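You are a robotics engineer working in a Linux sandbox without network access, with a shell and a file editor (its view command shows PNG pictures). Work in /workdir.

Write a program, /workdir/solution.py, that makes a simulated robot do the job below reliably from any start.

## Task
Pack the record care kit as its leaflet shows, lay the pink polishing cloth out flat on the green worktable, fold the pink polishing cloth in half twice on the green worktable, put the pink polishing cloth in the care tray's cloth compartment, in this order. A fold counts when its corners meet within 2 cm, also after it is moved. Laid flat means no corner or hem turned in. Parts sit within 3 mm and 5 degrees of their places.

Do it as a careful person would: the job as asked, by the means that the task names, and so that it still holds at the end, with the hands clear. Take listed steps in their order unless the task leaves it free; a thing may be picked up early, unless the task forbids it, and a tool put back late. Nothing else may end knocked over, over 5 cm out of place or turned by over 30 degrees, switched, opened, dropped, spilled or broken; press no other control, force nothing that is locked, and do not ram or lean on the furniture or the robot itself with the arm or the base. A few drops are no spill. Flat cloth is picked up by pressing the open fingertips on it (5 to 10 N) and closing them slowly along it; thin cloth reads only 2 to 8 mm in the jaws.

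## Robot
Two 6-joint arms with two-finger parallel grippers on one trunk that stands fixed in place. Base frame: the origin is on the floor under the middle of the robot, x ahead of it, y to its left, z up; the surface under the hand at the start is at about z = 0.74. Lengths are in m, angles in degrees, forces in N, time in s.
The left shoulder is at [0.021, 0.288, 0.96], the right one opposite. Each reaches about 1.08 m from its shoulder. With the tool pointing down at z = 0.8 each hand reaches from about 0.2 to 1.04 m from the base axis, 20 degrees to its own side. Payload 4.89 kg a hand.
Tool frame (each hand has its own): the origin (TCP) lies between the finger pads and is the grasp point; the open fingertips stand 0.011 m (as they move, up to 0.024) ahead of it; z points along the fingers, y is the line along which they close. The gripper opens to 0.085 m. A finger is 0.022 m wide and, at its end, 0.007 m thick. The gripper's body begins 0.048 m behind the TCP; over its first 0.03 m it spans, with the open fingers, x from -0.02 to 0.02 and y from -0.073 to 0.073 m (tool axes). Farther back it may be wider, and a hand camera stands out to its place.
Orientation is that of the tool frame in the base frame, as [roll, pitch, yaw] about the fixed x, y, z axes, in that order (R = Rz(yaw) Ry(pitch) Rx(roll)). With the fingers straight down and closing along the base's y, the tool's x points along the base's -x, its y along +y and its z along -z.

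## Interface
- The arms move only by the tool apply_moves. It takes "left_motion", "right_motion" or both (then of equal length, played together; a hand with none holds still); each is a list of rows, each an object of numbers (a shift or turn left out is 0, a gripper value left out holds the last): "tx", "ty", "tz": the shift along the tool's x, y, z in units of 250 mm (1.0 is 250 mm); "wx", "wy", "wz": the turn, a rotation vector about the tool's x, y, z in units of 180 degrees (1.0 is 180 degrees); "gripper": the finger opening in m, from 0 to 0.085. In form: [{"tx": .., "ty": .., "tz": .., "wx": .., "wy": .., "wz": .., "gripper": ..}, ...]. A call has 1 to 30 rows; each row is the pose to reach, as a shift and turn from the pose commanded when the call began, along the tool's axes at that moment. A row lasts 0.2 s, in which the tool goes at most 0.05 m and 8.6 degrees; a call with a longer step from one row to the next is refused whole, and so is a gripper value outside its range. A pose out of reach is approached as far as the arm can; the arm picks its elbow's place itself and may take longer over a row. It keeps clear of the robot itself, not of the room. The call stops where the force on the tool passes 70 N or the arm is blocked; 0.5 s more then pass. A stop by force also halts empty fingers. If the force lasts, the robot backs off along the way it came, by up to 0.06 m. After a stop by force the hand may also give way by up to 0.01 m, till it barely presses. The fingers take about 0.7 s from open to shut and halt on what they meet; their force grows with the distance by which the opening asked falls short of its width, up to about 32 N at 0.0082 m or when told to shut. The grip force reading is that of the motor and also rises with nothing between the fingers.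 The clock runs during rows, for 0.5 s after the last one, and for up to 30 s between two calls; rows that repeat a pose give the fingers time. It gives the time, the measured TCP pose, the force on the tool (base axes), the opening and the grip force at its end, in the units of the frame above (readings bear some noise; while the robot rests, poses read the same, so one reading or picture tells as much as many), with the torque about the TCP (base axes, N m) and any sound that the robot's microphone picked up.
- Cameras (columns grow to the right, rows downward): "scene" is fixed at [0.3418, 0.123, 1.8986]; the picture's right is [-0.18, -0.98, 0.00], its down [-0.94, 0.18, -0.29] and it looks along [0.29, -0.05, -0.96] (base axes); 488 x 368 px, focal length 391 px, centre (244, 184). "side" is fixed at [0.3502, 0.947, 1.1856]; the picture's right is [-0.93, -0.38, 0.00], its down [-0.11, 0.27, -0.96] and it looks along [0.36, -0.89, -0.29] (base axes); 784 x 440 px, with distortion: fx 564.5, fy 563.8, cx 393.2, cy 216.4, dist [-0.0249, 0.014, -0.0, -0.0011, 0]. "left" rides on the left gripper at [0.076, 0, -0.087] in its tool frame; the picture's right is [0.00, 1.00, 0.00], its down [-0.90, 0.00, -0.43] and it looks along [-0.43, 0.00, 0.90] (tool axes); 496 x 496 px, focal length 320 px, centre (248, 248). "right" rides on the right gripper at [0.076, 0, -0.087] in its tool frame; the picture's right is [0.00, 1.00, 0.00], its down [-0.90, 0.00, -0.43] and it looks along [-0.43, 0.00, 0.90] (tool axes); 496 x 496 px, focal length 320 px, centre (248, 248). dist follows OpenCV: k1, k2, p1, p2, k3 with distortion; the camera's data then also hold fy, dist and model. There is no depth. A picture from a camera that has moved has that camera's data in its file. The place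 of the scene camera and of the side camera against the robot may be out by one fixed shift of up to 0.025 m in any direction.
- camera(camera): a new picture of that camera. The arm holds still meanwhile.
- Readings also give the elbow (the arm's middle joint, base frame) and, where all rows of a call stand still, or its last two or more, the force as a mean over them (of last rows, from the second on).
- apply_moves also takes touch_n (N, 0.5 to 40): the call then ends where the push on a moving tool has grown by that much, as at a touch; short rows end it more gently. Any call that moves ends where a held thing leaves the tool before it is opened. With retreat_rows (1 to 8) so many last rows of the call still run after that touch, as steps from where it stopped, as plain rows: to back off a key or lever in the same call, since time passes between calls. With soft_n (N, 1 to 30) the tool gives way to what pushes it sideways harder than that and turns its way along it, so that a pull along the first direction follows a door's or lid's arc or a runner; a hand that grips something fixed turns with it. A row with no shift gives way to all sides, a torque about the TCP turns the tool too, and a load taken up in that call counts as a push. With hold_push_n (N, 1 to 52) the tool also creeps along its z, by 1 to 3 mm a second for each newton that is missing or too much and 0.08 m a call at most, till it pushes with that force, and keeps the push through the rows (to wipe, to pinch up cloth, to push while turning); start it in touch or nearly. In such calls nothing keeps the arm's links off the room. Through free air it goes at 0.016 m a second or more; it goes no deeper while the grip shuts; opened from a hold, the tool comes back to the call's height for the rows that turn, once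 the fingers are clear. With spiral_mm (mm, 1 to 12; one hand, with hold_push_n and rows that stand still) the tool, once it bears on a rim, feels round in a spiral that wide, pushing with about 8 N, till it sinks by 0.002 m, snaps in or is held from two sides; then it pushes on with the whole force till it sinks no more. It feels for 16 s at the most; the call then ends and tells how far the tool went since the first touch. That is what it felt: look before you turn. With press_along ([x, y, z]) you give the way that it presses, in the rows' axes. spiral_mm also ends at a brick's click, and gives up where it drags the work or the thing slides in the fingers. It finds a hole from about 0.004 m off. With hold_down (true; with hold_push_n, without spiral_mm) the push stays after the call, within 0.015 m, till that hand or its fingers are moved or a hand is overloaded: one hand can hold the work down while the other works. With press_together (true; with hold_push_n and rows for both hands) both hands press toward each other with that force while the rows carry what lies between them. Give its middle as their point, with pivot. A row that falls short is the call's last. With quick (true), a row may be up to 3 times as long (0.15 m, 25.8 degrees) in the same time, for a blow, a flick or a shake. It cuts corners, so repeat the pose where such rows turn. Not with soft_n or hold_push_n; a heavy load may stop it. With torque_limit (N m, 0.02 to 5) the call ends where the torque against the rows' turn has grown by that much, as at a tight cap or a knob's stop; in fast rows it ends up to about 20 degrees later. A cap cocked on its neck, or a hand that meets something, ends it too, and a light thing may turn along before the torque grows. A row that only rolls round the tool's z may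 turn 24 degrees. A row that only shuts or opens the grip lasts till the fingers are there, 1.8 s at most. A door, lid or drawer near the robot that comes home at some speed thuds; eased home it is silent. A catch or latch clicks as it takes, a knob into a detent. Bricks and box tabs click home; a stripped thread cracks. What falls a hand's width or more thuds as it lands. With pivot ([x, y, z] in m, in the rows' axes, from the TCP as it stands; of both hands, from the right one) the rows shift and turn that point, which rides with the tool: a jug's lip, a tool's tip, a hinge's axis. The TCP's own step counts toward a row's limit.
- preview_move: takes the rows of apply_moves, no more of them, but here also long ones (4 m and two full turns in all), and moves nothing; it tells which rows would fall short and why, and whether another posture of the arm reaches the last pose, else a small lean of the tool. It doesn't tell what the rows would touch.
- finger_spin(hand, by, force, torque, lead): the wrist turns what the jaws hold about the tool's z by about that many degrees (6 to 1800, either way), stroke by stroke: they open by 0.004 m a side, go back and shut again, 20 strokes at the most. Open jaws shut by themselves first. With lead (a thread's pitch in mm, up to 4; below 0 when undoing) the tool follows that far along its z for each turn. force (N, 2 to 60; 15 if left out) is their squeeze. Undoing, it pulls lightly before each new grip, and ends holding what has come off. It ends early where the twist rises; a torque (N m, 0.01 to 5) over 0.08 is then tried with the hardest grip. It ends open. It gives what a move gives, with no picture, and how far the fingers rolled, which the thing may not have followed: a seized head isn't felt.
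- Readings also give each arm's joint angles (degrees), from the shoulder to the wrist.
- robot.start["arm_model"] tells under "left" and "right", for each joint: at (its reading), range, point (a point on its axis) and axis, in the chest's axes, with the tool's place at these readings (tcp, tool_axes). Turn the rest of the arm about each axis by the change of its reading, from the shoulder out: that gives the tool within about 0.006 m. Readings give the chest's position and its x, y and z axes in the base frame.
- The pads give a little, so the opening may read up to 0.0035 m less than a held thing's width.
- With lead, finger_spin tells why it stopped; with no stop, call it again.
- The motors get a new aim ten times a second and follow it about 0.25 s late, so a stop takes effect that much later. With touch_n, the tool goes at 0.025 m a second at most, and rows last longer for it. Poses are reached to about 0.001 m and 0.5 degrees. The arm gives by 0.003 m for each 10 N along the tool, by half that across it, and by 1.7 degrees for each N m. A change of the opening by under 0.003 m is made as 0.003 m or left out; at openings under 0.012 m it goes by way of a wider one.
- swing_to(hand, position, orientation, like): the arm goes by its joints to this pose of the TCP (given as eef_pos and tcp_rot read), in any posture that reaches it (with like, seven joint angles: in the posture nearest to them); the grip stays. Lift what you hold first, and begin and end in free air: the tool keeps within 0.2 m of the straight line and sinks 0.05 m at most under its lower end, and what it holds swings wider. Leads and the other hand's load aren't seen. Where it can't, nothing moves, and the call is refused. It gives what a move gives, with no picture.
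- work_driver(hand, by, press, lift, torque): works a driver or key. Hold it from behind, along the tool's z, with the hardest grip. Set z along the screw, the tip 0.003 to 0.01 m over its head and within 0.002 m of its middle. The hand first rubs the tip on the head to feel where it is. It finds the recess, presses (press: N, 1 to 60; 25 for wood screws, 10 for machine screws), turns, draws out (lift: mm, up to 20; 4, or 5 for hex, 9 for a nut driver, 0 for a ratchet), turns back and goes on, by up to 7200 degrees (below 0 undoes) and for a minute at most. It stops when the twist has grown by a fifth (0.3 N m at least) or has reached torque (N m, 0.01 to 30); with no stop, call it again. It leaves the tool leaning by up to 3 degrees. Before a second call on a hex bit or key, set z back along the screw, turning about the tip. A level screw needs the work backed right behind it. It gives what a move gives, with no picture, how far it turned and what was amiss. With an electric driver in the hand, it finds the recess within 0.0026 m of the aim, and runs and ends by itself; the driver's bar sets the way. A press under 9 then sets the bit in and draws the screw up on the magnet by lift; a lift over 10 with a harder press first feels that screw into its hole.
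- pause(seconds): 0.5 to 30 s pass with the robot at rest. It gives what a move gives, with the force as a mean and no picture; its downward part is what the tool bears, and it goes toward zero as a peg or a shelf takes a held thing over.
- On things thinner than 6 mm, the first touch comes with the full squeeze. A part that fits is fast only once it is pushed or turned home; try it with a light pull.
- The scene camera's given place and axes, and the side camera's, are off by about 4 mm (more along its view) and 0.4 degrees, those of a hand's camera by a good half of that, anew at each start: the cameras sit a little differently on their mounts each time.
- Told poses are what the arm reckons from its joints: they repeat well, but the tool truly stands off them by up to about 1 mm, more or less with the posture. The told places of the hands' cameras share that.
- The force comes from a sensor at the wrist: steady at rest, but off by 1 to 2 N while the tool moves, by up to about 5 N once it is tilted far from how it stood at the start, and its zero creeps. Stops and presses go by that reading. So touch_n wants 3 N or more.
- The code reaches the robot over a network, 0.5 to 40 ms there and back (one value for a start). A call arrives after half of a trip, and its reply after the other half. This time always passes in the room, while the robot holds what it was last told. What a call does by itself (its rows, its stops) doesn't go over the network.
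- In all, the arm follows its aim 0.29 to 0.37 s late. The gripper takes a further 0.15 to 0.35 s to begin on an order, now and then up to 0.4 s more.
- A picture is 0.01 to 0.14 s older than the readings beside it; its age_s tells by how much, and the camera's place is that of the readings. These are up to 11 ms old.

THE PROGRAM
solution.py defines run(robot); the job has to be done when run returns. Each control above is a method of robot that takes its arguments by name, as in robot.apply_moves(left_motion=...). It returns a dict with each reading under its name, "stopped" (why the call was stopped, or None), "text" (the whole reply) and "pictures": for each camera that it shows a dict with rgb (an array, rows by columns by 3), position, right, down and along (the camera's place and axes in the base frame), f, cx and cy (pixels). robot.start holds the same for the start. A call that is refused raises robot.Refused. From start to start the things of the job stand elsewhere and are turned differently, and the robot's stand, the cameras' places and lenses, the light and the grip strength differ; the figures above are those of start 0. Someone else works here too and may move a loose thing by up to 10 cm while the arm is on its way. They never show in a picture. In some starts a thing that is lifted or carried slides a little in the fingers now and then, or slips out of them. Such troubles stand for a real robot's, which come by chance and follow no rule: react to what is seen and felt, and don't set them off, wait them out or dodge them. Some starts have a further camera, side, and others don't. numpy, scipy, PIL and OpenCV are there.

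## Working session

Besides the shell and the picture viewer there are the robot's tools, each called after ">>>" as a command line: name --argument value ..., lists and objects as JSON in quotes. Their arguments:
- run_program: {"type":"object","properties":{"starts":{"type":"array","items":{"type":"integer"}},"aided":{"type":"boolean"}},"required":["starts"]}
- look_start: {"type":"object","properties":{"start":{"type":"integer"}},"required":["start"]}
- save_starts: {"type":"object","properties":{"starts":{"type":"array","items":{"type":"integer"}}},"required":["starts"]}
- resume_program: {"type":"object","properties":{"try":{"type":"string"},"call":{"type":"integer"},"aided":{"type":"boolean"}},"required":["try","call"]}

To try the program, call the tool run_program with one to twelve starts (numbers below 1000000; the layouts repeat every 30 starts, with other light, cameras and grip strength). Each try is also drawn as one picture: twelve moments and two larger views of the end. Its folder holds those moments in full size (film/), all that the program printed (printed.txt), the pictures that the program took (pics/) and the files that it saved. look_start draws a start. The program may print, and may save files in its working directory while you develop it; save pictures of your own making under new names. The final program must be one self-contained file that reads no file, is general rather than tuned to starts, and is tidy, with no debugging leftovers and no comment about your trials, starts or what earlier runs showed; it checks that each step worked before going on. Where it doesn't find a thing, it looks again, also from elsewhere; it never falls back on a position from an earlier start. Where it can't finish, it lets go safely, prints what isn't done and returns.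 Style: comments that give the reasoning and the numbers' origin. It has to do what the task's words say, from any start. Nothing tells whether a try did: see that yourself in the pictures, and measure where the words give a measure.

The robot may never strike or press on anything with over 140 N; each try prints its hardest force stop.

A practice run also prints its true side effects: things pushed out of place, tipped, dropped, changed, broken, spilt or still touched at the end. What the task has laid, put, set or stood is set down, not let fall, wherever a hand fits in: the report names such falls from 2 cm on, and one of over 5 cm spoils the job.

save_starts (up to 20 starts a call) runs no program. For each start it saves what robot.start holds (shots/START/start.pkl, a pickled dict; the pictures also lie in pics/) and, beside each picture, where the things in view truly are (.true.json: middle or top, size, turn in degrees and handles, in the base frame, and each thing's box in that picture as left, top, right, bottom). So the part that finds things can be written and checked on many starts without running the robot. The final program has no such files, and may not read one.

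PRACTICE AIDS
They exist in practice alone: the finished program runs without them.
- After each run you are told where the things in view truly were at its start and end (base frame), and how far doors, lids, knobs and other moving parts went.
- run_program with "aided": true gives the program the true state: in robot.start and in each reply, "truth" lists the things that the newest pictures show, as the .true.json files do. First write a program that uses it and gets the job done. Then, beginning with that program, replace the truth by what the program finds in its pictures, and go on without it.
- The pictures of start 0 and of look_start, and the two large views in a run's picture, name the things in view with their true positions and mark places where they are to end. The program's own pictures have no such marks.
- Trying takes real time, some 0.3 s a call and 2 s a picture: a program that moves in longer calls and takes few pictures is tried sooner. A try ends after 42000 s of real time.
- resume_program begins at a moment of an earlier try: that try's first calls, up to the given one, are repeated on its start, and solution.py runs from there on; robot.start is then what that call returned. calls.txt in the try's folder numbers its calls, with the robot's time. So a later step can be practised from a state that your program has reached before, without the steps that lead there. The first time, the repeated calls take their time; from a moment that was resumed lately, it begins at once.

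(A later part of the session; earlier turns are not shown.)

```bash
cd /workdir && wc -l src/*.py && cat src/60_outline.py src/62_hands.py
```

```text
    94 src/00_head.py
   147 src/10_arms.py
    55 src/18_colour.py
   157 src/20_view.py
    36 src/25_kit.py
   124 src/30_shape.py
    30 src/32_parts.py
    32 src/40_fit.py
    94 src/42_tray.py
   185 src/44_search.py
   163 src/50_bench.py
   358 src/55_pack.py
   116 src/60_outline.py
   240 src/62_hands.py
   170 src/64_flatten.py
   136 src/66_fold.py
    34 src/90_run.py
  2171 total
# ------------------------------------------------------------------------------------------------
# Seeing the cloth
# ------------------------------------------------------------------------------------------------

# A pointed place of the outline: where its flanks meet, its bisector (pointing off the cloth), its angle,
# the chance that it is one of the cloth's four own corners, and how far round the outline it lies.
Corner = collections.namedtuple("Corner", "tip out angle chance run")


def left_of(vector):
    return np.stack([-vector[..., 1], vector[..., 0]], -1)


def pink_in(view):
    red, green, blue = np.moveaxis(view.smooth + 10, -1, 0)
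    return (red > 1.3 * green) & (blue > 0.95 * green) & (red > 1.15 * blue) & (view.clear > 0)


class Outline:
    """The outline of the pink cloth in a view, as points 1 mm apart, anticlockwise on a level plane.

    The cloth is plain, and neither hems nor layers show on it, so all is read from this outline.
    """

    def __init__(self, view, pixels, z):
        self.view, self.z = view, z
        points = view.on_plane(pixels, z)[:, :2]
        self.area = cv2.contourArea(points.astype(np.float32), oriented=True)
        order = slice(None, None, 1 if self.area > 0 else -1)
        points, self.area = points[order], abs(self.area)
        real = view.sample(cv2.erode(view.clear, np.ones((7, 7)), borderValue=0), pixels[order]) > 0.99
        points = ndimage.gaussian_filter1d(points, 1.0, axis=0, mode="wrap")
        run = np.concatenate([[0], np.cumsum(dist(points[1:], points[:-1]))])
        marks = np.arange(0, run[-1], 0.001)
        self.points = np.column_stack([np.interp(marks, run, values) for values in points.T])
        self.real = np.interp(marks, run, real) > 0.99      # false along the fingers and the picture's border
        self.middle = (self.points.min(0) + self.points.max(0)) / 2

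    @classmethod
    def find(cls, view, z=TABLE_Z + 0.002):
        """The largest pink patch in the view, or None. The kit's red and purple parts are far smaller."""
        pink = ndimage.binary_opening(ndimage.binary_fill_holes(pink_in(view)), iterations=1)
        borders, _ = cv2.findContours(pink.astype(np.uint8), cv2.RETR_EXTERNAL, cv2.CHAIN_APPROX_NONE)
        outlines = [cls(view, border[:, 0].astype(float), z) for border in borders if len(border) > 100]
        return max((outline for outline in outlines if outline.area > 0.003), key=lambda o: o.area, default=None)

    def flank(self, index, way):
        """The 30 mm that leave that point: their middle, their direction, and two signs of a fold there.

        A hem lies flat. A fold is round, so its rim has another sheen than the rest and shades the table.
        """
        points = self.points.take(index + way * np.arange(5, 30), 0, mode="wrap")
        middle = points.mean(0)
        direction = np.linalg.svd(points - middle, full_matrices=False)[2][0]
        direction *= np.sign(direction @ (points[-1] - points[0]))

        def colour(first, last):
            strip = points[3:, None] + way * left_of(direction) * np.arange(first, last + 1)[:, None] / 1000
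            pixels = self.view.project(np.insert(strip, 2, self.z, axis=2))
            return np.log(self.view.sample(self.view.smooth, pixels) + 10).mean(1)

        sheen = abs(np.median((colour(3, 5) - colour(10, 16)) @ [1, -1, 0]))
        return middle, direction, sheen, np.median((colour(-22, -14) - colour(-6, -3)).mean(1))

    def corners(self):
        """The pointed places of the outline."""
        back, ahead = (unit(np.roll(self.points, shift, 0) - self.points) for shift in (18, -18))
        bend = np.degrees(np.arctan2((left_of(-back) * ahead).sum(1), (-back * ahead).sum(1)))
        seen = ndimage.minimum_filter1d(self.real, 41, mode="wrap")
        found = []
        for index in np.flatnonzero((bend == ndimage.maximum_filter1d(bend, 31, mode="wrap")) & (bend > 35) & seen):
            (p, q), (a, b), sheens, shades = zip(self.flank(index, -1), self.flank(index, 1))
            angle, out = angle_between(a, b), -unit(a + b)
            near = self.points.take(index + np.arange(-10, 11), 0, mode="wrap")
            tip = near[(near @ out).argmax()]
            if 30 < angle < 150:
                crossing = p + a * ((q - p) @ left_of(b)) / (a @ left_of(b))
                tip = crossing if dist(crossing, tip) < 0.005 else tip
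            # Where a fold ends in a hem the angle is 90 degrees or more, so the sharper, the likelier a corner.
            # The weights are a logistic fit to some 700 labelled points.
            odds = np.exp(1.65 - 0.037 * max(angle, 60) - 0.79 * np.log(max(sheens) + 0.01) - 4.7 * max(max(shades), 0))
            found.append(Corner(tip, out, angle, odds / (1 + odds), index / 1000))
        return found

    def between(self, a, b):
        """The shorter way along the outline from one corner to another."""
        return abs(wrap(a.run - b.run, len(self.points) / 1000))

    def quad(self):
        """The four outermost points, anticlockwise, for a cloth that lies as a rectangle."""
        box = cv2.boxPoints(cv2.minAreaRect((1000 * self.points).astype(np.float32)))
        outward = toward(bearing(box[1] - box[0]) + 45 + 90 * np.arange(4)).T
        tips = self.points[(self.points @ outward.T).argmax(0)]
        return tips + 0.0015 * outward       # blur rounds off that much

    def axis(self, near):
        """The direction of that pair of its sides which runs nearest to the given one."""
        sides = np.roll(self.quad(), -1, 0) - self.quad()
        ways = unit([sides[0] - sides[2], sides[1] - sides[3], sides[2] - sides[0], sides[3] - sides[1]])
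        return ways[(ways @ near).argmax()]

    def edge(self, out):
        """The middle of the side that faces that way: its outermost point within a finger's width."""
        quad = self.quad()
        middle = quad[np.argsort(quad @ out)[2:]].mean(0)
        offsets = self.points - middle
        return middle + out * (offsets[abs(offsets @ left_of(out)) < 0.011] @ out).max()

    def spans(self):
        """Its extent along its two axes, the smaller first."""
        return np.sort([np.ptp(self.points @ self.axis(way)) for way in np.eye(2)])

    def sides(self):
        return dist(self.quad(), np.roll(self.quad(), -1, 0))


# ------------------------------------------------------------------------------------------------
# Handling cloth
# ------------------------------------------------------------------------------------------------

CLOTH_SIDE = 0.255
AHEAD, LEFT = np.eye(2)
SIDES = {"left": LEFT, "right": -LEFT}
ASIDE = {"left": tool([0.42, 0.62, 1.02]), "right": tool([0.45, -0.30, 1.02])}
# Pressed lightly, the closing pads gather only the layer that they touch; pressed firmly, the one under it too.
LIGHT_PRESS, FIRM_PRESS = 7.0, 20.0
FULL_STRETCH = 0.98                 # beyond this the elbow is so straight that moves fall short

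# A way to take the cloth: the tool's pose with its fingertips on the ground, and the opening it starts from.
Pinch = collections.namedtuple("Pinch", "frame opening")


def level(vector, z=0.0):
    return np.array([*vector[:2], z])


def tip_of(frame):
    return apply(frame, [0, 0, fingertip(0.0)])


def with_tip(point, yaw=0.0, lean=(0.0, 0.0)):
    """Like tool(), but with the shut fingertips at the point."""
    frame = tool(np.zeros(3), yaw, lean)
    return shifted(frame, point - tip_of(frame))


def pinch_at(point, yaw, opening, lean, ground):
    rotation = tool(np.zeros(3), yaw, lean)[:3, :3]
    rise = abs(rotation[2, :2]) @ [0.011, opening / 2 + 0.007]
    return Pinch(pose(level(point, ground + rise) - rotation[:, 2] * fingertip(opening), rotation), opening)


class ClothHands:
    """Looks at the cloth, takes it, lays it and lets it go."""

    def __init__(self, bench):
        self.bench, self.arms = bench, bench.arms
        self.plan = Plan((0.15, -0.30), (1.15, 0.80), 0.005)
        self.bare = None            # the cells of the plan where nothing but the cloth lies on the table
        self.far_x = None           # where the shelf begins
        self.spot = None            # the middle of the place where the cloth is laid out
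        self.place = None           # where it was last seen or laid

    def rise(self):
        # An arm that is folded up close to the trunk only comes free forward.
        for ahead in (0.0, 0.06):
            low = {hand: at_height(shifted(frame, level(ahead * AHEAD)), SAFE_Z)
                   for hand, frame in self.arms.aim.items() if frame[2, 3] < SAFE_Z - 0.005}
            if low:
                self.arms.move(**low)

    def aside(self, hand):
        """Out of the other hand's way and view."""
        if dist(self.arms.aim[hand][:3, 3], ASIDE[hand][:3, 3]) > 0.01:
            self.arms.travel(**{hand: ASIDE[hand]})

    def view_of(self, point, height, stances=(("right", 0), ("right", -115), ("left", 0), ("left", 90))):
        """A view from above by the first hand and yaw that reach; the right camera is the calibrated one."""
        for hand, yaw in stances:
            frame = overlook(point, height, yaw)
            if self.arms.stretch(hand, frame) < FULL_STRETCH:
                break
        self.rise()
        self.aside(OTHER[hand])
        self.arms.travel(grip={hand: WIDE_OPEN}, **{hand: frame})
        return self.bench.look(hand)

    def survey(self):
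        """Map the bare table left of the tray, and choose a spot with room that both hands reach."""
        bare = np.zeros(self.plan.shape, bool)
        for point in ((0.55, 0.10), (0.70, 0.25), (0.66, 0.46)):
            view = self.view_of(point, 0.46, [("left", 90)])
            image, seen = self.plan.straighten(view, np.maximum(view.odds("table"), pink_in(view)), TABLE_Z)
            bare |= seen & (image > 0.5)
            cloth = Outline.find(view)
            self.place = cloth.middle if cloth else self.place
        self.bare = ndimage.binary_opening(ndimage.binary_fill_holes(ndimage.binary_closing(bare, iterations=2)),
                                           iterations=3)
        if not self.bare.any():
            raise GiveUp("no bare table was found for the cloth")
        # The shelf overhangs the table's far edge by 50 mm.
        self.far_x = self.plan.points[self.bare][:, 0].max() - 0.06
        free = self.bare & (self.plan.points[..., 0] < self.far_x - 0.03)
        for part, frame in self.bench.places().items():
            # A hand's camera sticks out by 0.1 m, low enough to meet a bottle.
            free &= dist(self.plan.points, part.middle(frame)[:2]) > part.radius + 0.07 * (part.height > 0.05)
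        room = ndimage.distance_transform_cdt(np.pad(free, 1))[1:-1, 1:-1] * self.plan.cell
        # 50 mm all round the flat cloth is enough. Of such places the one toward the right arm is taken.
        merit = 10 * np.minimum(room, CLOTH_SIDE / 2 + 0.05) - dist(self.plan.points, [0.58, 0.0])
        self.spot = self.plan.place(np.unravel_index(merit.argmax(), merit.shape))

    def see(self, heights=(0.40, 0.44, 0.48), z=TABLE_Z + 0.002):
        """The cloth's whole outline. If it isn't where it was, the table is searched."""
        aims = [self.spot + shift for shift in ([0, 0], [0.15, 0.2], [-0.1, 0.2], [0, -0.3], [0, -0.6])]
        for aim in aims if self.place is None else [self.place] + aims:
            for height in heights:
                aim = np.array([np.clip(aim[0], 0.42, min(self.far_x - 0.12, 0.86)), aim[1]])
                cloth = Outline.find(self.view_of(aim, height), z)
                if cloth is None:
                    break
                aim = self.place = cloth.middle
                if cloth.real.all():
                    break
            if cloth is not None:
                return cloth
        raise GiveUp("the cloth was not found")

    def ground_at(self, point):
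        """The height of what lies under the cloth there."""
        if outside(TRAY_SIZE, apply(inverse(self.bench.tray), level(point))) < 0:
            return POCKET_FLOOR
        return TABLE_Z if self.plan.read(self.bare, point) > 0.5 else BOARD_Z

    def is_clear(self, hand, frame, opening):
        """Whether the arm reaches this pose, and the hand there is clear of all but the table and the cloth."""
        points = apply(frame, hand_points(opening)) + 0.005 * UP
        low = points[points[:, 2] < BOARD_Z, :2]
        return (self.arms.stretch(hand, frame) < FULL_STRETCH and dist(frame[:2, 3], self.arms.axis[hand]) > 0.29
                and all(self.plan.read(self.bare, point) > 0.5 for point in low[::5])
                and points[:, 0].max() < self.far_x and self.bench.clearance(points) > 0.003)

    def pinches(self, hand, yaw, ways, roll=(0.0, 0.0), ground=TABLE_Z):
        """A pinch for each (point, opening), leaning along the pads if reach or room ask for it; or None."""
        for lean in (0, 8, -8, 16, -16, 24, -24):
            pinches = [pinch_at(point, yaw, opening, roll + lean * toward(yaw), ground) for point, opening in ways]
            if all(self.is_clear(hand, *pinch) for pinch in pinches):
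                return pinches
        return None

    def reaching(self, hand, point, yaw, lean=(0.0, 0.0)):
        """The pose with the fingertips at the point, leaning toward the arm's shoulder as far as its reach needs."""
        for angle in range(0, 42, 2):
            frame = with_tip(point, yaw, lean + angle * unit(self.arms.axis[hand] - point[:2]))
            if self.arms.stretch(hand, frame) < FULL_STRETCH - 0.01:
                break
        return frame

    def yaws_for(self, hand, point, yaw, goal, turn):
        """Those of the jaws' two like yaws from which the wrist can go on to the goal, turning that much."""
        slack, slack_later = self.arms.slack_yaw(hand, point), self.arms.slack_yaw(hand, goal)
        options = slack + wrap(yaw + np.array([0, 180]) - slack)
        return [option for option in options
                if max(abs(option - slack), abs(option + turn - slack_later)) < WRIST_RANGE - 10]

    def tip(self, hand):
        return tip_of(self.arms.aim[hand])

    def yaw(self, hand):
        return self.arms.split(hand, self.arms.aim[hand])[1]

    def lean(self, hand):
        return -left_of(np.degrees(self.arms.split(hand, self.arms.aim[hand])[0][:2]))

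    def holds(self, *hands):
        """Empty jaws shut to 0.4 mm or less; cloth keeps them 0.7 mm apart or more."""
        return all(0.0006 < self.arms.gap(hand) < 0.012 for hand in hands)

    def approach(self, **pinches):
        """Bring the hands over these pinches; a hand that has none makes way."""
        self.rise()
        if len(pinches) == 1:
            self.aside(OTHER[next(iter(pinches))])
        else:
            # A hand that is over the cloth makes way first, so that the two come in from their own sides.
            self.arms.travel(**{hand: shifted(pinches[hand].frame, level(0.08 * SIDES[hand], 0.16)) for hand in HANDS})
        return self.arms.travel(grip={hand: pinch.opening for hand, pinch in pinches.items()},
                                **{hand: shifted(pinch.frame, 0.10 * UP) for hand, pinch in pinches.items()})

    def set_down(self, **pinches):
        """Lower the open fingertips till they all but touch."""
        def above(hand, height):
            return shifted(pinches[hand].frame, height * UP)

        return (self.arms.move(grip={hand: pinch.opening for hand, pinch in pinches.items()}, settle=2,
                               **{hand: above(hand, 0.03) for hand in pinches})
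                and self.arms.play({hand: [above(hand, height) for height in (0.015, 0.006, 0.003, 0.003)]
                                    for hand in pinches}))

    def lift(self, hands, height):
        return self.arms.move(settle=1, **{hand: shifted(self.arms.aim[hand], height * UP) for hand in hands})

    def close(self, hands, force):
        """Press with the open fingertips, and close them in steps."""
        # Cloth that slides from under a finger ends the call, so it is taken up again where it stopped.
        for _ in range(3):
            steps = {hand: [None] * 3 + [gap * (gap > 0.012) for gap in np.linspace(self.arms.gap(hand), 0, 6)[1:]]
                     for hand in hands}
            self.arms.play({hand: [self.arms.aim[hand]] * 8 for hand in hands}, steps, hold_push_n=force)
            if not self.arms.reply["stopped"]:
                break
        # Friction on the table may stall the fingers; they finish as the hand comes off it.
        self.lift(hands, 0.010)

    def take(self, force=LIGHT_PRESS, **choices):
        """Each hand tries its list of pinches till it has cloth; tell whether all then have."""
        if not all(choices.values()) or not self.approach(**{hand: pinches[0] for hand, pinches in choices.items()}):
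            return False
        for pinches in zip(*choices.values()):
            empty = {hand: pinch for hand, pinch in zip(choices, pinches) if not self.holds(hand)}
            if self.set_down(**empty):
                self.close(empty, force)
            if self.holds(*choices):
                return True
        return False

    def drape(self, hands, way, length, drag, lean=0.0, ground=TABLE_Z, low=0.006):
        """Lower what hangs from the hands while they move that way, so that it lies out behind them.

        A cloth dragged over the ground sags so that it spans about 1 - height^2 of its length. On that
        parabola it stays taut: its lower edge trails instead of being tucked under, and it doesn't arch.
        """
        tracks = {}
        for hand in hands:
            start, yaw, splay = self.tip(hand)[:2], self.yaw(hand), left_of(way) * (self.lean(hand) @ left_of(way))
            marks = [(height, (length + 0.75 * drag) * (1 - height ** 2)) for height in np.linspace(0.9, 0, 10)]
            tracks[hand] = [self.reaching(hand, level(start + way * run, ground + low + (length - low) * height),
                                          yaw, splay + lean * (1 - height ** 2) * way)
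                            for height, run in marks + [(0, length + drag)]]
        return self.arms.move(step=0.035, **tracks) and self.holds(*hands)

    def unpinch(self, hands, opening):
        """Open the fingers while they press, which draws the pinched pleat flat again."""
        openings = [None] * 3 + list(np.linspace(0.016, opening, 4))
        self.arms.play({hand: [backed_off(self.arms.aim[hand], fingertip(gap or 0.0) - fingertip(0.0)) for gap in openings]
                        for hand in hands}, {hand: openings for hand in hands}, hold_push_n=4.0)

    def let_go(self, *hands):
        """Open close over the ground, and draw the fingers out along their length."""
        for _ in range(4):
            heights = {hand: self.tip(hand)[2] - self.ground_at(self.tip(hand)[:2]) for hand in hands if self.holds(hand)}
            high = {hand: shifted(self.arms.aim[hand], (0.015 - height) * UP) for hand, height in heights.items() if height > 0.028}
            if high:
                self.arms.move(step=0.025, **high)
        self.arms.set_grip(**{hand: max(self.arms.gap(hand), 0.022) for hand in hands})
        self.arms.move(step=0.025, **{hand: backed_off(self.arms.aim[hand], 0.05) for hand in hands})
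```

```bash
cd /workdir && cat src/64_flatten.py
```

```text
# ------------------------------------------------------------------------------------------------
# Laying the cloth flat
# ------------------------------------------------------------------------------------------------

# A corner pinch's distance behind the tip, and its opening. Astride the corner, the fingers stand on the
# table and buckle up all that lies between them. On top of it, they gather the upper layer alone.
ASTRIDE, ON_TOP = ((0.013, 0.060), (0.018, 0.070)), (0.028, 0.046)
HANG_Z = TABLE_Z + 0.34             # from here the cloth hangs free, whichever points are held
HEM_APART = CLOTH_SIDE - 0.022       # the fingertips' distance with a hem just straight between them
FLATTEN_ROUNDS = 24

def lies_flat(cloth, share=0.95):
    """Whether the outline has that share of the cloth's area, its sides' length and four square corners.

    Ripples take up to 5 % off the area, a hem turned in by a finger's width 8 %. A corner turned in
    leaves two blunt ones, and hems that are rolled toward a corner make it pointed.
    """
    square = [corner.tip for corner in cloth.corners() if 60 < corner.angle < 110]
    return (cloth.area > share * CLOTH_SIDE ** 2 and cloth.sides().min() > (share - 0.025) * CLOTH_SIDE
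            and all(any(dist(tip, point) < 0.008 for tip in square) for point in cloth.quad()))


class Flattener(ClothHands):
    """Opens the cloth by hanging it from two corners and dragging it down onto the table."""

    def __init__(self, bench):
        super().__init__(bench)
        self.tried = []             # places where the hands have just been; other corners go before these
        self.stuck = False          # whether the last spreading opened the cloth no further

    @property
    def landing(self):
        """Where a corner is drawn to: the spot's corner nearest to the right arm."""
        return self.spot - [0.10, 0.11]

    def worth(self, corner):
        return corner.chance * 0.4 ** sum(dist(corner.tip, point) < 0.04 for point in self.tried)

    def facing(self, corner):
        return unit(self.landing - corner.tip) @ corner.out

    def pairs(self, cloth, corners):
        """Pairs of corners with their worth as the two ends of a hem, best first."""
        rated = []
        for a, b in itertools.combinations(corners, 2):
            apart = dist(a.tip, b.tip) / CLOTH_SIDE
            # A hem in sight is no longer than the cloth's side; hung by a diagonal, the cloth stays doubled.
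            fit = 0.04 if apart > 1.06 else apart ** 1.5 * (1.0 if cloth.between(a, b) < 1.07 * CLOTH_SIDE else 0.15)
            if apart > 0.35:
                rated.append((self.worth(a) * self.worth(b) * fit, a, b))
        return sorted(rated, key=lambda entry: -entry[0])

    def pinches_for(self, hand, corner, yaw):
        ways = (ON_TOP, *ASTRIDE) if self.stuck and corner.angle > 75 else ASTRIDE
        fingers = [corner.tip - 0.016 * corner.out + side * left_of(corner.out) for side in (-0.035, 0.035)]
        return self.pinches(hand, yaw, [(corner.tip - depth * corner.out, opening) for depth, opening in ways],
                            ground=max(map(self.ground_at, fingers)))

    def hanging(self, way, apart, yaws, z):
        """Both hands' poses over the end of the spot from which the cloth is laid that way."""
        middle = self.spot - way * (CLOTH_SIDE / 2 + 0.04)
        return {hand: self.reaching(hand, level(middle + SIDES[hand] * apart / 2, z), yaws[hand]) for hand in HANDS}

    def plan_spread(self, cloth, **corners):
        """The pinches, final yaws and way of laying for two corners, or None if the arms can't take them."""
        across = corners["left"].tip - corners["right"].tip
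        apart, heading = np.linalg.norm(across), bearing(across)
        # The wrists meet unless the hands are side by side, or far apart with the left one ahead.
        if apart < np.interp(heading, (-5, 20, 45, 120), (0.235, 0.20, 0.14, 0.14), 1, 1):
            return None
        # The cloth stays on the side of the hem where it lies now, so that its corners aren't turned over.
        way = AHEAD * np.sign((cloth.points.mean(0) - corners["right"].tip) @ left_of(across))
        pinches, yaws = {}, {}
        for hand, side in SIDES.items():
            corner = corners[hand]
            turn = 90 - heading + wrap(bearing(way + side) - bearing(corner.out) - 90 + heading)
            for yaw in self.yaws_for(hand, corner.tip, bearing(-corner.out), self.spot + CLOTH_SIDE / 2 * side, turn):
                camera_between = toward(yaw) @ unit(across) * side[1] > 0.3
                if not pinches.get(hand) and (apart > 0.21 or not camera_between):
                    pinches[hand], yaws[hand] = self.pinches_for(hand, corner, yaw), yaw + turn
            if not pinches.get(hand) or self.ground_at(corner.tip) > TABLE_Z:
                return None
        return pinches, yaws, way

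    def spread(self, pinches, yaws, way):
        """Lift two corners, draw them apart till the cloth is taut, and lay it down behind them."""
        def apart():
            return dist(*map(self.tip, HANDS))

        taut_z = TABLE_Z + CLOTH_SIDE + 0.03
        if not self.take(**pinches):
            self.tried += [self.tip(hand)[:2] for hand in HANDS if not self.holds(hand)]
        elif (self.arms.move(**{hand: shifted(self.arms.aim[hand], 0.12 * UP) for hand in HANDS})
              and self.arms.move(**self.hanging(way, apart() - 0.01, yaws, HANG_Z))):
            taut = not self.arms.move(step=0.005, options={"touch_n": 3}, **self.hanging(way, HEM_APART, yaws, HANG_Z))
            if (self.holds(*HANDS) and self.arms.move(**self.hanging(way, apart() - 0.005 * taut, yaws, taut_z))
                    and self.drape(HANDS, way, CLOTH_SIDE - 0.01, 0.045)):
                self.unpinch(HANDS, 0.050)
                self.place, self.tried = self.spot, [self.tip(hand)[:2] for hand in HANDS]
        # If one hand has lost its corner on the way, the other lays the cloth out alone.
        holding = [hand for hand in HANDS if self.holds(hand)]
        if len(holding) == 1 and self.tip(holding[0])[2] > TABLE_Z + 0.05:
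            self.let_go(OTHER[holding[0]])
            self.arms.move(**{OTHER[holding[0]]: at_height(self.arms.aim[OTHER[holding[0]]], SAFE_Z + 0.1)})
            self.aside(OTHER[holding[0]])
            self.draw(holding[0], self.yaw(holding[0]), hang=True)
        else:
            self.let_go(*HANDS)

    def draw(self, hand, yaw, hang):
        """Bring the held corner to the landing with the rest trailing behind, low or after hanging it free."""
        start = self.spot + [0.12, 0.11 if hand == "left" else -0.02] if hang else self.tip(hand)[:2]
        way = unit(self.landing - start)
        path = [shifted(self.arms.aim[hand], 0.06 * UP), self.reaching(hand, level(start, HANG_Z), yaw)] if hang else []
        path += [self.reaching(hand, level(self.landing - back * way, TABLE_Z + z), yaw)
                 for back, z in ((0.03, 0.02), (0.0, 0.006))]
        if self.arms.move(step=0.035, **{hand: path}):
            self.place, self.tried = self.landing - 0.13 * way, [self.landing] if hang else []
        else:
            self.tried.append(start)
        self.let_go(hand)

    def pull(self, corner):
        """Draw one corner to where the right hand has room for it; tell whether a hand could get at it.

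        Dragged outward over the table, the cloth unrolls. A corner that faces elsewhere would be dragged
        over the heap, so then the cloth is hung up and laid down afresh.
        """
        away = self.landing - corner.tip
        hang = np.linalg.norm(away) < 0.08 or self.facing(corner) < -0.45 or self.ground_at(corner.tip) > TABLE_Z
        turn = wrap(bearing(-AHEAD - LEFT if hang else away) - bearing(corner.out))
        for hand in HANDS:
            for yaw in self.yaws_for(hand, corner.tip, bearing(-corner.out), self.landing, turn):
                pinches = self.pinches_for(hand, corner, yaw)
                if not pinches:
                    continue
                if self.take(**{hand: pinches}):
                    self.draw(hand, yaw + turn, hang)
                else:
                    self.tried.append(corner.tip)
                    self.let_go(hand)
                return True
        return False

    def lay_flat(self):
        """Work at the cloth till it lies flat, and return its outline."""
        area, pulled = 0.0, False
        for round_number in range(FLATTEN_ROUNDS):
            cloth = self.see()
            # Much handling leaves creases that don't lie down again, so a little more is allowed for them.
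            if lies_flat(cloth, 0.95 if round_number < 8 else 0.935):
                return cloth
            self.stuck, area = not self.stuck and cloth.area < 1.1 * area < 0.7 * CLOTH_SIDE ** 2, cloth.area
            corners = cloth.corners()
            # A heap hides its hems, so it is drawn out first. After a pull any fair pair of corners will do.
            pairs = self.pairs(cloth, corners) if pulled or area > 0.45 * CLOTH_SIDE ** 2 else []
            plans = (self.plan_spread(cloth, left=left, right=right) for worth, a, b in pairs
                     if worth >= (0.15 if pulled else 0.4) * pairs[0][0] for left, right in ((a, b), (b, a)))
            plan = next(filter(None, plans), None)
            if plan:
                self.spread(*plan)
            else:
                corners.sort(key=lambda corner: -self.worth(corner) * (1.3 + self.facing(corner)))
                blunt = [Corner(cloth.edge(out), out, 180, 0.0, 0.0) for out in (-AHEAD, LEFT, -LEFT, AHEAD)]
                if not any(map(self.pull, corners + blunt)):
                    break
            pulled = not plan
        raise GiveUp("the cloth could not be laid flat")
```

```bash
cd /workdir && cat src/66_fold.py src/90_run.py
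```

```text
# ------------------------------------------------------------------------------------------------
# Folding and stowing the cloth
# ------------------------------------------------------------------------------------------------

FOLD_OPENINGS = (0.046, 0.054, 0.040)   # narrower jaws raise no pleat, much wider ones a flat-topped one
STRIP_HEADING = 15                      # nearer to straight ahead, the two wrists would meet
END_PINCHES = ((0.015, 0.064), (0.021, 0.076))
STOW_REACH = 0.070                      # the held corners end this far along the compartment's diagonal
FOLD_TRIES = 5


def lies_folded(cloth, length):
    """Whether the outline is that of a neat fold, half the cloth's side wide and that long.

    A fold's bulge and the blur add some 5 mm to each span; layers that miss each other add their offset.
    """
    excess = cloth.spans() - [CLOTH_SIDE / 2, length]
    return (excess.min() > -0.015 and excess.max() < 0.018 and cloth.sides().min() > CLOTH_SIDE / 2 - 0.018
            and cloth.area > 0.9 * length * CLOTH_SIDE / 2)


class Folder(Flattener):
    """Folds the flat cloth twice and lays it into the tray."""

    def lay_doubled(self, heading, new_heading, way, end):
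        """Lift the cloth by the two ends of the fold to be, turn it, and lay it down with that fold at `end`.

        Its halves hang alike, so their corners meet without being aimed at.
        """
        apart, start, tracks = dist(*map(self.tip, HANDS)), end - 0.17 * way, {}
        for hand, side in SIDES.items():
            lean, yaw = self.lean(hand), self.yaw(hand)
            tracks[hand] = [with_tip(level(self.tip(hand), TABLE_Z + 0.13), yaw, lean)] + [
                self.reaching(hand, level(start + side[1] * apart / 2 * toward(heading + turn), TABLE_Z + 0.135),
                              yaw + turn, lean) for turn in np.linspace(0, new_heading - heading, 6)]
        self.place = end - 0.06 * way
        if self.arms.move(step=0.03, settle=2, **tracks):
            self.drape(HANDS, way, 0.115, 0.055, lean=30)

    def fold_once(self, cloth):
        """Double the cloth from the middles of its side hems, into a strip that points at the robot."""
        outs = {hand: cloth.axis(side) for hand, side in SIDES.items()}
        heading, way = bearing(outs["left"]), toward(STRIP_HEADING - 90)
        points = {hand: cloth.edge(out) - 0.010 * out for hand, out in outs.items()}
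        if self.take(**{hand: self.pinches(hand, heading, [(points[hand], opening) for opening in FOLD_OPENINGS])
                        for hand in HANDS}):
            self.lay_doubled(heading, STRIP_HEADING, way, self.spot + 0.05 * way)
        self.let_go(*HANDS)

    def fold_twice(self, cloth):
        """Double the strip from the middles of its long sides: its fold on the right, its hems on the left.

        The pads overhang the edges, so that both layers rise. The right hand leans off to leave the wrists room.
        """
        out = cloth.axis(LEFT)
        heading, way = bearing(out), left_of(out)
        hems, fold = cloth.edge(out) - 0.005 * out, cloth.edge(-out) + 0.009 * out
        left = self.pinches("left", heading - 180, [(hems, opening) for opening in FOLD_OPENINGS])
        right = self.pinches("right", heading, [(fold, opening) for opening in FOLD_OPENINGS], -5 * out)
        if self.take(FIRM_PRESS, left=left, right=right):
            self.lay_doubled(heading, heading, way, self.spot + 0.075 * way)
        self.let_go(*HANDS)

    def plan_stowing(self, tip, out):
        """A hand, its pinches, its yaw and its turn, and the way along which it lays the cloth into the tray."""
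        ways = sorted(toward(bearing(self.bench.tray[:2, 0]) + 45 + 90 * np.arange(4)).T, key=lambda way: -way @ out)
        for hand, way in itertools.product(("right", "left"), ways):
            turn, end = wrap(bearing(way) - bearing(out)), self.bay + STOW_REACH * way
            for yaw in self.yaws_for(hand, tip, bearing(-out), end, turn):
                pinches = self.pinches(hand, yaw, [(tip - depth * out, opening) for depth, opening in END_PINCHES])
                if pinches and self.is_clear(hand, with_tip(level(end, POCKET_FLOOR + 0.008), yaw + turn), 0.045):
                    return hand, pinches, yaw, turn, way
        return None

    @property
    def bay(self):
        return apply(self.bench.tray, [CLOTH_BAY[0], 0, 0])[:2]

    def stow(self, cloth):
        """Take the folded cloth astride its four loose corners, which can't part then, and lay it into the tray."""
        out = unit(cloth.axis(AHEAD) + cloth.axis(LEFT))
        tip = cloth.quad()[(cloth.quad() @ out).argmax()]
        plan = self.plan_stowing(tip, out)
        if plan is None:
            return
        hand, pinches, yaw, turn, way = plan
        if self.take(**{hand: pinches}):
            # The corners rise on an arc about the far corner, so that the layers don't slide on one another.
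            path = [self.reaching(hand, level(tip - back * out, TABLE_Z + z), yaw)
                    for back, z in ((0.03, 0.06), (0.08, 0.14), (0.10, 0.23))]
            start = self.bay + (STOW_REACH - 0.19) * way
            path += [self.reaching(hand, level(start, z), yaw + turn) for z in (TABLE_Z + 0.23, POCKET_FLOOR + 0.19)]
            if (self.arms.move(step=0.03, settle=2, **{hand: path})
                    and self.drape([hand], way, 0.165, 0.025, ground=POCKET_FLOOR, low=0.008)):
                self.unpinch([hand], 0.045)
                self.place = self.bay
        self.let_go(hand)

    def fold(self, cloth):
        """Fold the flat cloth twice; returns its outline, or None if a fold isn't neat."""
        for step, length, z in ((self.fold_once, CLOTH_SIDE, 0.002), (self.fold_twice, CLOTH_SIDE / 2, 0.004)):
            before = cloth.area
            for _ in range(3):
                step(cloth)
                cloth = self.see((0.34, 0.42, 0.48), TABLE_Z + z)
                if cloth.area < 0.95 * before:      # else the hands missed it, and it lies as it did
                    break
            if not lies_folded(cloth, length):
                return None
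        return cloth

    def put_away(self, cloth):
        """Stow the folded cloth, and tell whether it then lies in its compartment, still folded."""
        for _ in range(3):
            self.bench.track_tray([self.view_of(self.bench.tray[:2, 3], 0.36)])
            self.stow(cloth)
            cloth = self.see((0.30, 0.40), POCKET_FLOOR + 0.004)
            if self.ground_at(cloth.middle) > TABLE_Z:
                break
            cloth = Outline.find(cloth.view, TABLE_Z + 0.004)
            if not lies_folded(cloth, CLOTH_SIDE / 2):
                return False
        self.bench.track_tray([self.view_of(self.bench.tray[:2, 3], 0.36)])
        points = apply(inverse(self.bench.tray), np.insert(cloth.points, 2, 0, axis=1)) - [CLOTH_BAY[0], 0, 0]
        return outside(CLOTH_BAY[1], points).max() < 0.002 and lies_folded(cloth, CLOTH_SIDE / 2)

    def finish(self):
        """Lay flat, fold and stow; whatever goes amiss on the way, the cloth is laid flat again."""
        self.survey()
        for _ in range(FOLD_TRIES):
            cloth = self.fold(self.lay_flat())
            if cloth and self.put_away(cloth):
                return
        raise GiveUp("the cloth does not lie neatly folded in its compartment")


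# ------------------------------------------------------------------------------------------------
# The job
# ------------------------------------------------------------------------------------------------

def stand_clear(packer, folder):
    """Set down whatever is held, and take both hands up."""
    if packer.part is not None and packer.holding():
        try:
            packer.set_down()
        except GiveUp:
            # With no free place for it, the part goes down where the hand is.
            packer.arms.move(right=at_height(packer.arms.aim["right"], TABLE_Z), step=0.005, options={"touch_n": 4})
            packer.let_go(packer.width + RELEASE)
    holding = [hand for hand in HANDS if folder.holds(hand)]
    if holding and folder.bare is not None:
        folder.let_go(*holding)
    folder.rise()


def run(robot):
    bench = Bench(robot)
    packer, folder = Packer(bench), Folder(bench)
    undone = ["packing the kit", "laying the cloth flat, folding it and stowing it"]
    try:
        bench.take_stock()
        packer.pack_all()
        undone.pop(0)
        folder.finish()
        undone = ["the last check of the kit"]
        packer.pack_all()
        print("The kit is packed, and the cloth lies folded twice in its compartment.")
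    except (GiveUp, robot.Refused) as trouble:
        print(f"Stopped, because {trouble}. Not done: {'; '.join(undone)}.")
    stand_clear(packer, folder)
```

```bash
cd /workdir && cat dev/build.sh dev/c0.py dev/mock2.py; ls dev
```

```text
#!/bin/bash
cd /workdir; cat $(ls src/*.py | grep -v 90_run) dev/shim.py dev/trace.py "$@" > solution.py
def truth(tag):
    t = TRUTH.get('pink polishing cloth')
    if not t: return np.zeros((4, 3))
    C = np.array(t['own_corners']); d = lambda i, j: '%.0f' % (1000 * dist(C[i], C[j]))
    log('CLOTH', tag, *['%.0f,%.0f,%.0f' % tuple((c - [0, 0, TABLE_Z]) * 1000) for c in C], 'open', t['lies_open'], 'top %.0f' % (1000 * (t['top_z'] - TABLE_Z)), 'd', d(0, 1), d(1, 2), d(2, 3), d(3, 0), 'x', d(0, 2), d(1, 3)); LAST[:] = C; return C
LAST = np.zeros((4, 3))
def who(tip):
    d = dist(LAST[:, :2], tip); return '*%d' % d.argmin() if d.min() < 0.015 else '-'
_see = ClothHands.see
def see(self, *a, **k):
    o = _see(self, *a, **k); C = truth('see'); q = o.quad()
    log('  OUT sides', (dist(q, np.roll(q, -1, 0)) * 1000).round(), 'span', *['%.0f' % (1000 * o.span(o.axis(w))) for w in (AHEAD, LEFT)], 'area %.3f' % (o.area / CLOTH_SIDE ** 2), o.real.all(), *['%.0f,%.0f:%.2f%s' % (*c.tip * 1000, c.chance, who(c.tip)) for c in sorted(o.corners(), key=lambda c: -c.chance)[:5]])
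    return o
ClothHands.see = see
_lg = ClothHands.let_go
def lg(self, *hands, **kw):
    SPY[0].camera('scene'); truth('letgo'); _lg(self, *hands, **kw)
ClothHands.let_go = lg
_dr = ClothHands.drape
def dr(self, hands, *a, **kw):
    SPY[0].camera('side' if 'side' in SPY[0].start.get('pictures', {'side': 1}) else 'scene'); truth('hanging')
    log('  GRIP', *['%s:%s/%.0f' % (h[0], dist(LAST, self.tip(h)).argmin(), 1000 * dist(LAST, self.tip(h)).min()) for h in hands], '%.0f' % (1000 * dist(*map(self.tip, HANDS))), a[0])
    return _dr(self, hands, *a, **kw)
ClothHands.drape = dr
_pi = ClothHands.close
def pi(self, hands):
    g = {h: self.arms.gap(h) for h in hands}; _pi(self, hands)
    log('  PINCH', *['%s %.0f,%.0f g%.0f lean%.0f -> %.1f;' % (h[0], *self.tip(h)[:2] * 1000, g[h] * 1000, np.hypot(*self.lean(h)), 1000 * self.arms.gap(h)) for h in hands])
ClothHands.close = pi
_su = ClothHands.survey
def su(self):
    _su(self); log('SPOT', self.spot, self.far_x, TRUTH.get('green worktable', {}).get('top'))
ClothHands.survey = su
trace(Flattener, 'spread', 'pull', 'draw', 'lay_flat', 'wipe', 'roll_out', enter=True); trace(Folder, 'fold_once', 'fold_twice', 'stow', 'put_away', enter=True); trace(ClothHands, 'take', 'drape')

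def prepare(robot):
    """Stock, the two parts left of the board, survey."""
    r = Spy(robot); SPY.append(r); bench = Bench(r)
    bench.take_stock(); _pickle.dump((bench.mount, bench.tray), open('mount.pkl', 'wb'))
    if not _os.environ.get('NOPACK'):
        packer = Packer(bench)
        for part in [p for p in KIT if TN[p.name].startswith(('silver', 'blue'))]:
            for k in range(1, 5):
                if part not in bench.packed and (part not in bench.loose or part.middle(bench.loose[part])[1] > bench.tray[1, 3] + 0.12 or k > 1): packer.pack(part, k)
    f = Folder(bench); f.survey(); return r, f
def variant(n, salt=0):
    import zlib
    return zlib.crc32(repr((salt, SPY[0].start['pictures']['scene']['rgb'][::40, ::40].sum())).encode()) % n
def guarded(body):
    def run(robot):
        try: body(*prepare(robot)); log('DONE')
        except GiveUp as e: log('GIVEUP', e)
        except Exception:
            import traceback; log('CRASH', traceback.format_exc())
        SPY[0].camera('scene'); truth('end')
    return run
def cheat():
    """Corner chances and pairs from the truth."""
    def worth(self, c): return (1.0 if dist(LAST[:, :2], c.tip).min() < 0.009 else 0.3 if who(c.tip) != '-' else 0.05) * c.chance * 0.4 ** sum(dist(c.tip, p) < 0.04 for p in self.tried)
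    Flattener.worth = worth
    old = Flattener.pairs
    def pairs(self, cloth, corners):
        odd = lambda a, b: (dist(LAST[:, :2], a.tip).argmin() - dist(LAST[:, :2], b.tip).argmin()) % 2
        return sorted([(w * (1 if odd(a, b) else 0.05), a, b) for w, a, b in old(self, cloth, corners)], key=lambda e: -e[0])
    Flattener.pairs = pairs
"""Dry run of the cloth code on drawn pictures: python dev/mock2.py [start]"""
import sys,os,runpy,numpy as np,cv2
sys.path.insert(0,'/workdir/dev'); from mock import *
n=int(sys.argv[1]) if len(sys.argv)>1 else 0; r=Robot(n); T={t['name']:t for t in r.truth}; os.makedirs('/tmp/mock',exist_ok=True); os.chdir('/tmp/mock')
G=runpy.run_path('/workdir/solution.py'); G=G['run'].__globals__
tx,ty=T['green worktable']['top'][:2]; C=np.array(T['pink polishing cloth']['own_corners'])[:,:2]
d=G['unit'](C[2]-C[3]); l=G['left_of'](d); a=C[3]; b=C[2]
shape=[np.array([a,a+.07*d-.0*l-.05*l, (a+b)/2-.04*l, b-.05*d-.05*l, b, b-.05*d+.05*l,(a+b)/2+.16*l,a+.05*d+.07*l])]
def cam(s,camera):
    p=dict(s.start['pictures'].get(camera,s.start['pictures']['scene']))
    if camera in s.p:
        R=s.R[camera]; p.update(position=s.p[camera]+R@[.076,0,-.087],right=R[:,1],down=R@[-.903,0,-.43],along=R@[-.43,0,.903])
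        V=G['View'](p); im=np.zeros((496,496,3),'u1')+90
        P=V.on_plane(np.dstack(np.meshgrid(np.arange(496),np.arange(496))),.74)
        im[(P[...,0]>tx-.32)&(P[...,0]<tx+.27)&(abs(P[...,1]-ty)<.69)]=(117,136,114); im[(P[...,0]>tx-.29)&(P[...,0]<tx+.06)&(abs(P[...,1]-ty)<.2)]=(168,148,123)
        cv2.fillPoly(im,[V.project(np.insert(shape[0],2,.742,axis=1)).clip(-3000,3000).round().astype('i4')],(135,60,80)); p['rgb']=im
    return dict(pictures={camera:p},truth=s.truth,stopped=None,text='')
Robot.camera=cam
def ts(self): self.tray=G['pose']([*T['record care tray']['centre'][:2],0],G['spin'](G['UP'],T['record care tray']['yaw']))
G['Bench'].take_stock=ts; G['Bench'].track_tray=lambda s,*a: True
sq=np.array([[-1,-1],[1,-1],[1,1],[-1,1.]])
def after(cls,name,f):
    g=getattr(cls,name)
    def h(self,*a,**k): x=g(self,*a,**k); shape[0]=f(self,*a); return x
    setattr(cls,name,h)
def pulled(s,c,*a):
    a=s.landing; d=G['unit'](C[2]-a); l=G['left_of'](d); b=a+.25*d
    return np.array([a,a+.05*d-.05*l,b-.05*d-.05*l,b,b-.05*d+.05*l,(a+b)/2+.16*l,a+.05*d+.05*l])
F=G['Folder']; R=lambda a:G['spin'](G['UP'],a)[:2,:2].T; W=[0]
def wiped(s,*a): W[0]+=1; return s.spot+sq*([.118,.122] if W[0]<9 else .128)
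after(F,'pull',pulled); after(F,'spread',lambda s,*a:s.spot+sq*[.118,.122]); after(F,'wipe',wiped); after(F,'fold_once',lambda s,*a:s.place+(sq*[.128,.064])@R(15)); after(F,'stow',lambda s,*a:s.place+sq*.064); after(F,'fold_twice',lambda s,*a:s.place+sq*.064@R(15))
ST=[]; pl=G['Arms'].play
def play(self,tracks,*a,**k):
    for h,t in tracks.items():
        m=max(self.stretch(h,f) for f in t); ST.append(round(m,3))
        if m>.99: G['log']('OVERSTRETCH',h,m)
    return pl(self,tracks,*a,**k)
G['Arms'].play=play
os.environ['NOPACK']='1'; G['run'](r); print(n,'sim time',round(r.t),'max stretch',max(ST))
base0.py
base1.py
build.sh
c0.py
c1.py
cf.py
cg.py
ch.py
cl.sh
colstat.py
coltab.py
cq.py
crop.py
cs.py
cx.py
e1.py
e2.py
e3.py
e4.py
e5.py
e6.py
e7.py
e8.py
f1.py
f2.py
f3.py
f4.py
fl.sh
flat.py
g1.py
g10.py
g11.py
g2.py
g3.py
g4.py
g5.py
g6.py
g7.py
g8.py
g9.py
hang.py
ins.py
left.py
lg.sh
lib.py
log.txt
m1.py
mkstate.py
mock.py
mock2.py
mock3.py
mont.py
mounts.pkl
ov.py
ov.sh
ov2.py
p1.py
p2.py
prof.py
r0.py
r1.py
res.sh
rs.sh
s1.py
sh.py
shim.py
state.py
state2.py
trace.py
tray_fit.py
util.py
v1.py
x1.py
x10.py
x11.py
x12.py
x2.py
x3.py
x4.py
x5.py
x6.py
x7.py
x8.py
x9.py
zs.py
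```

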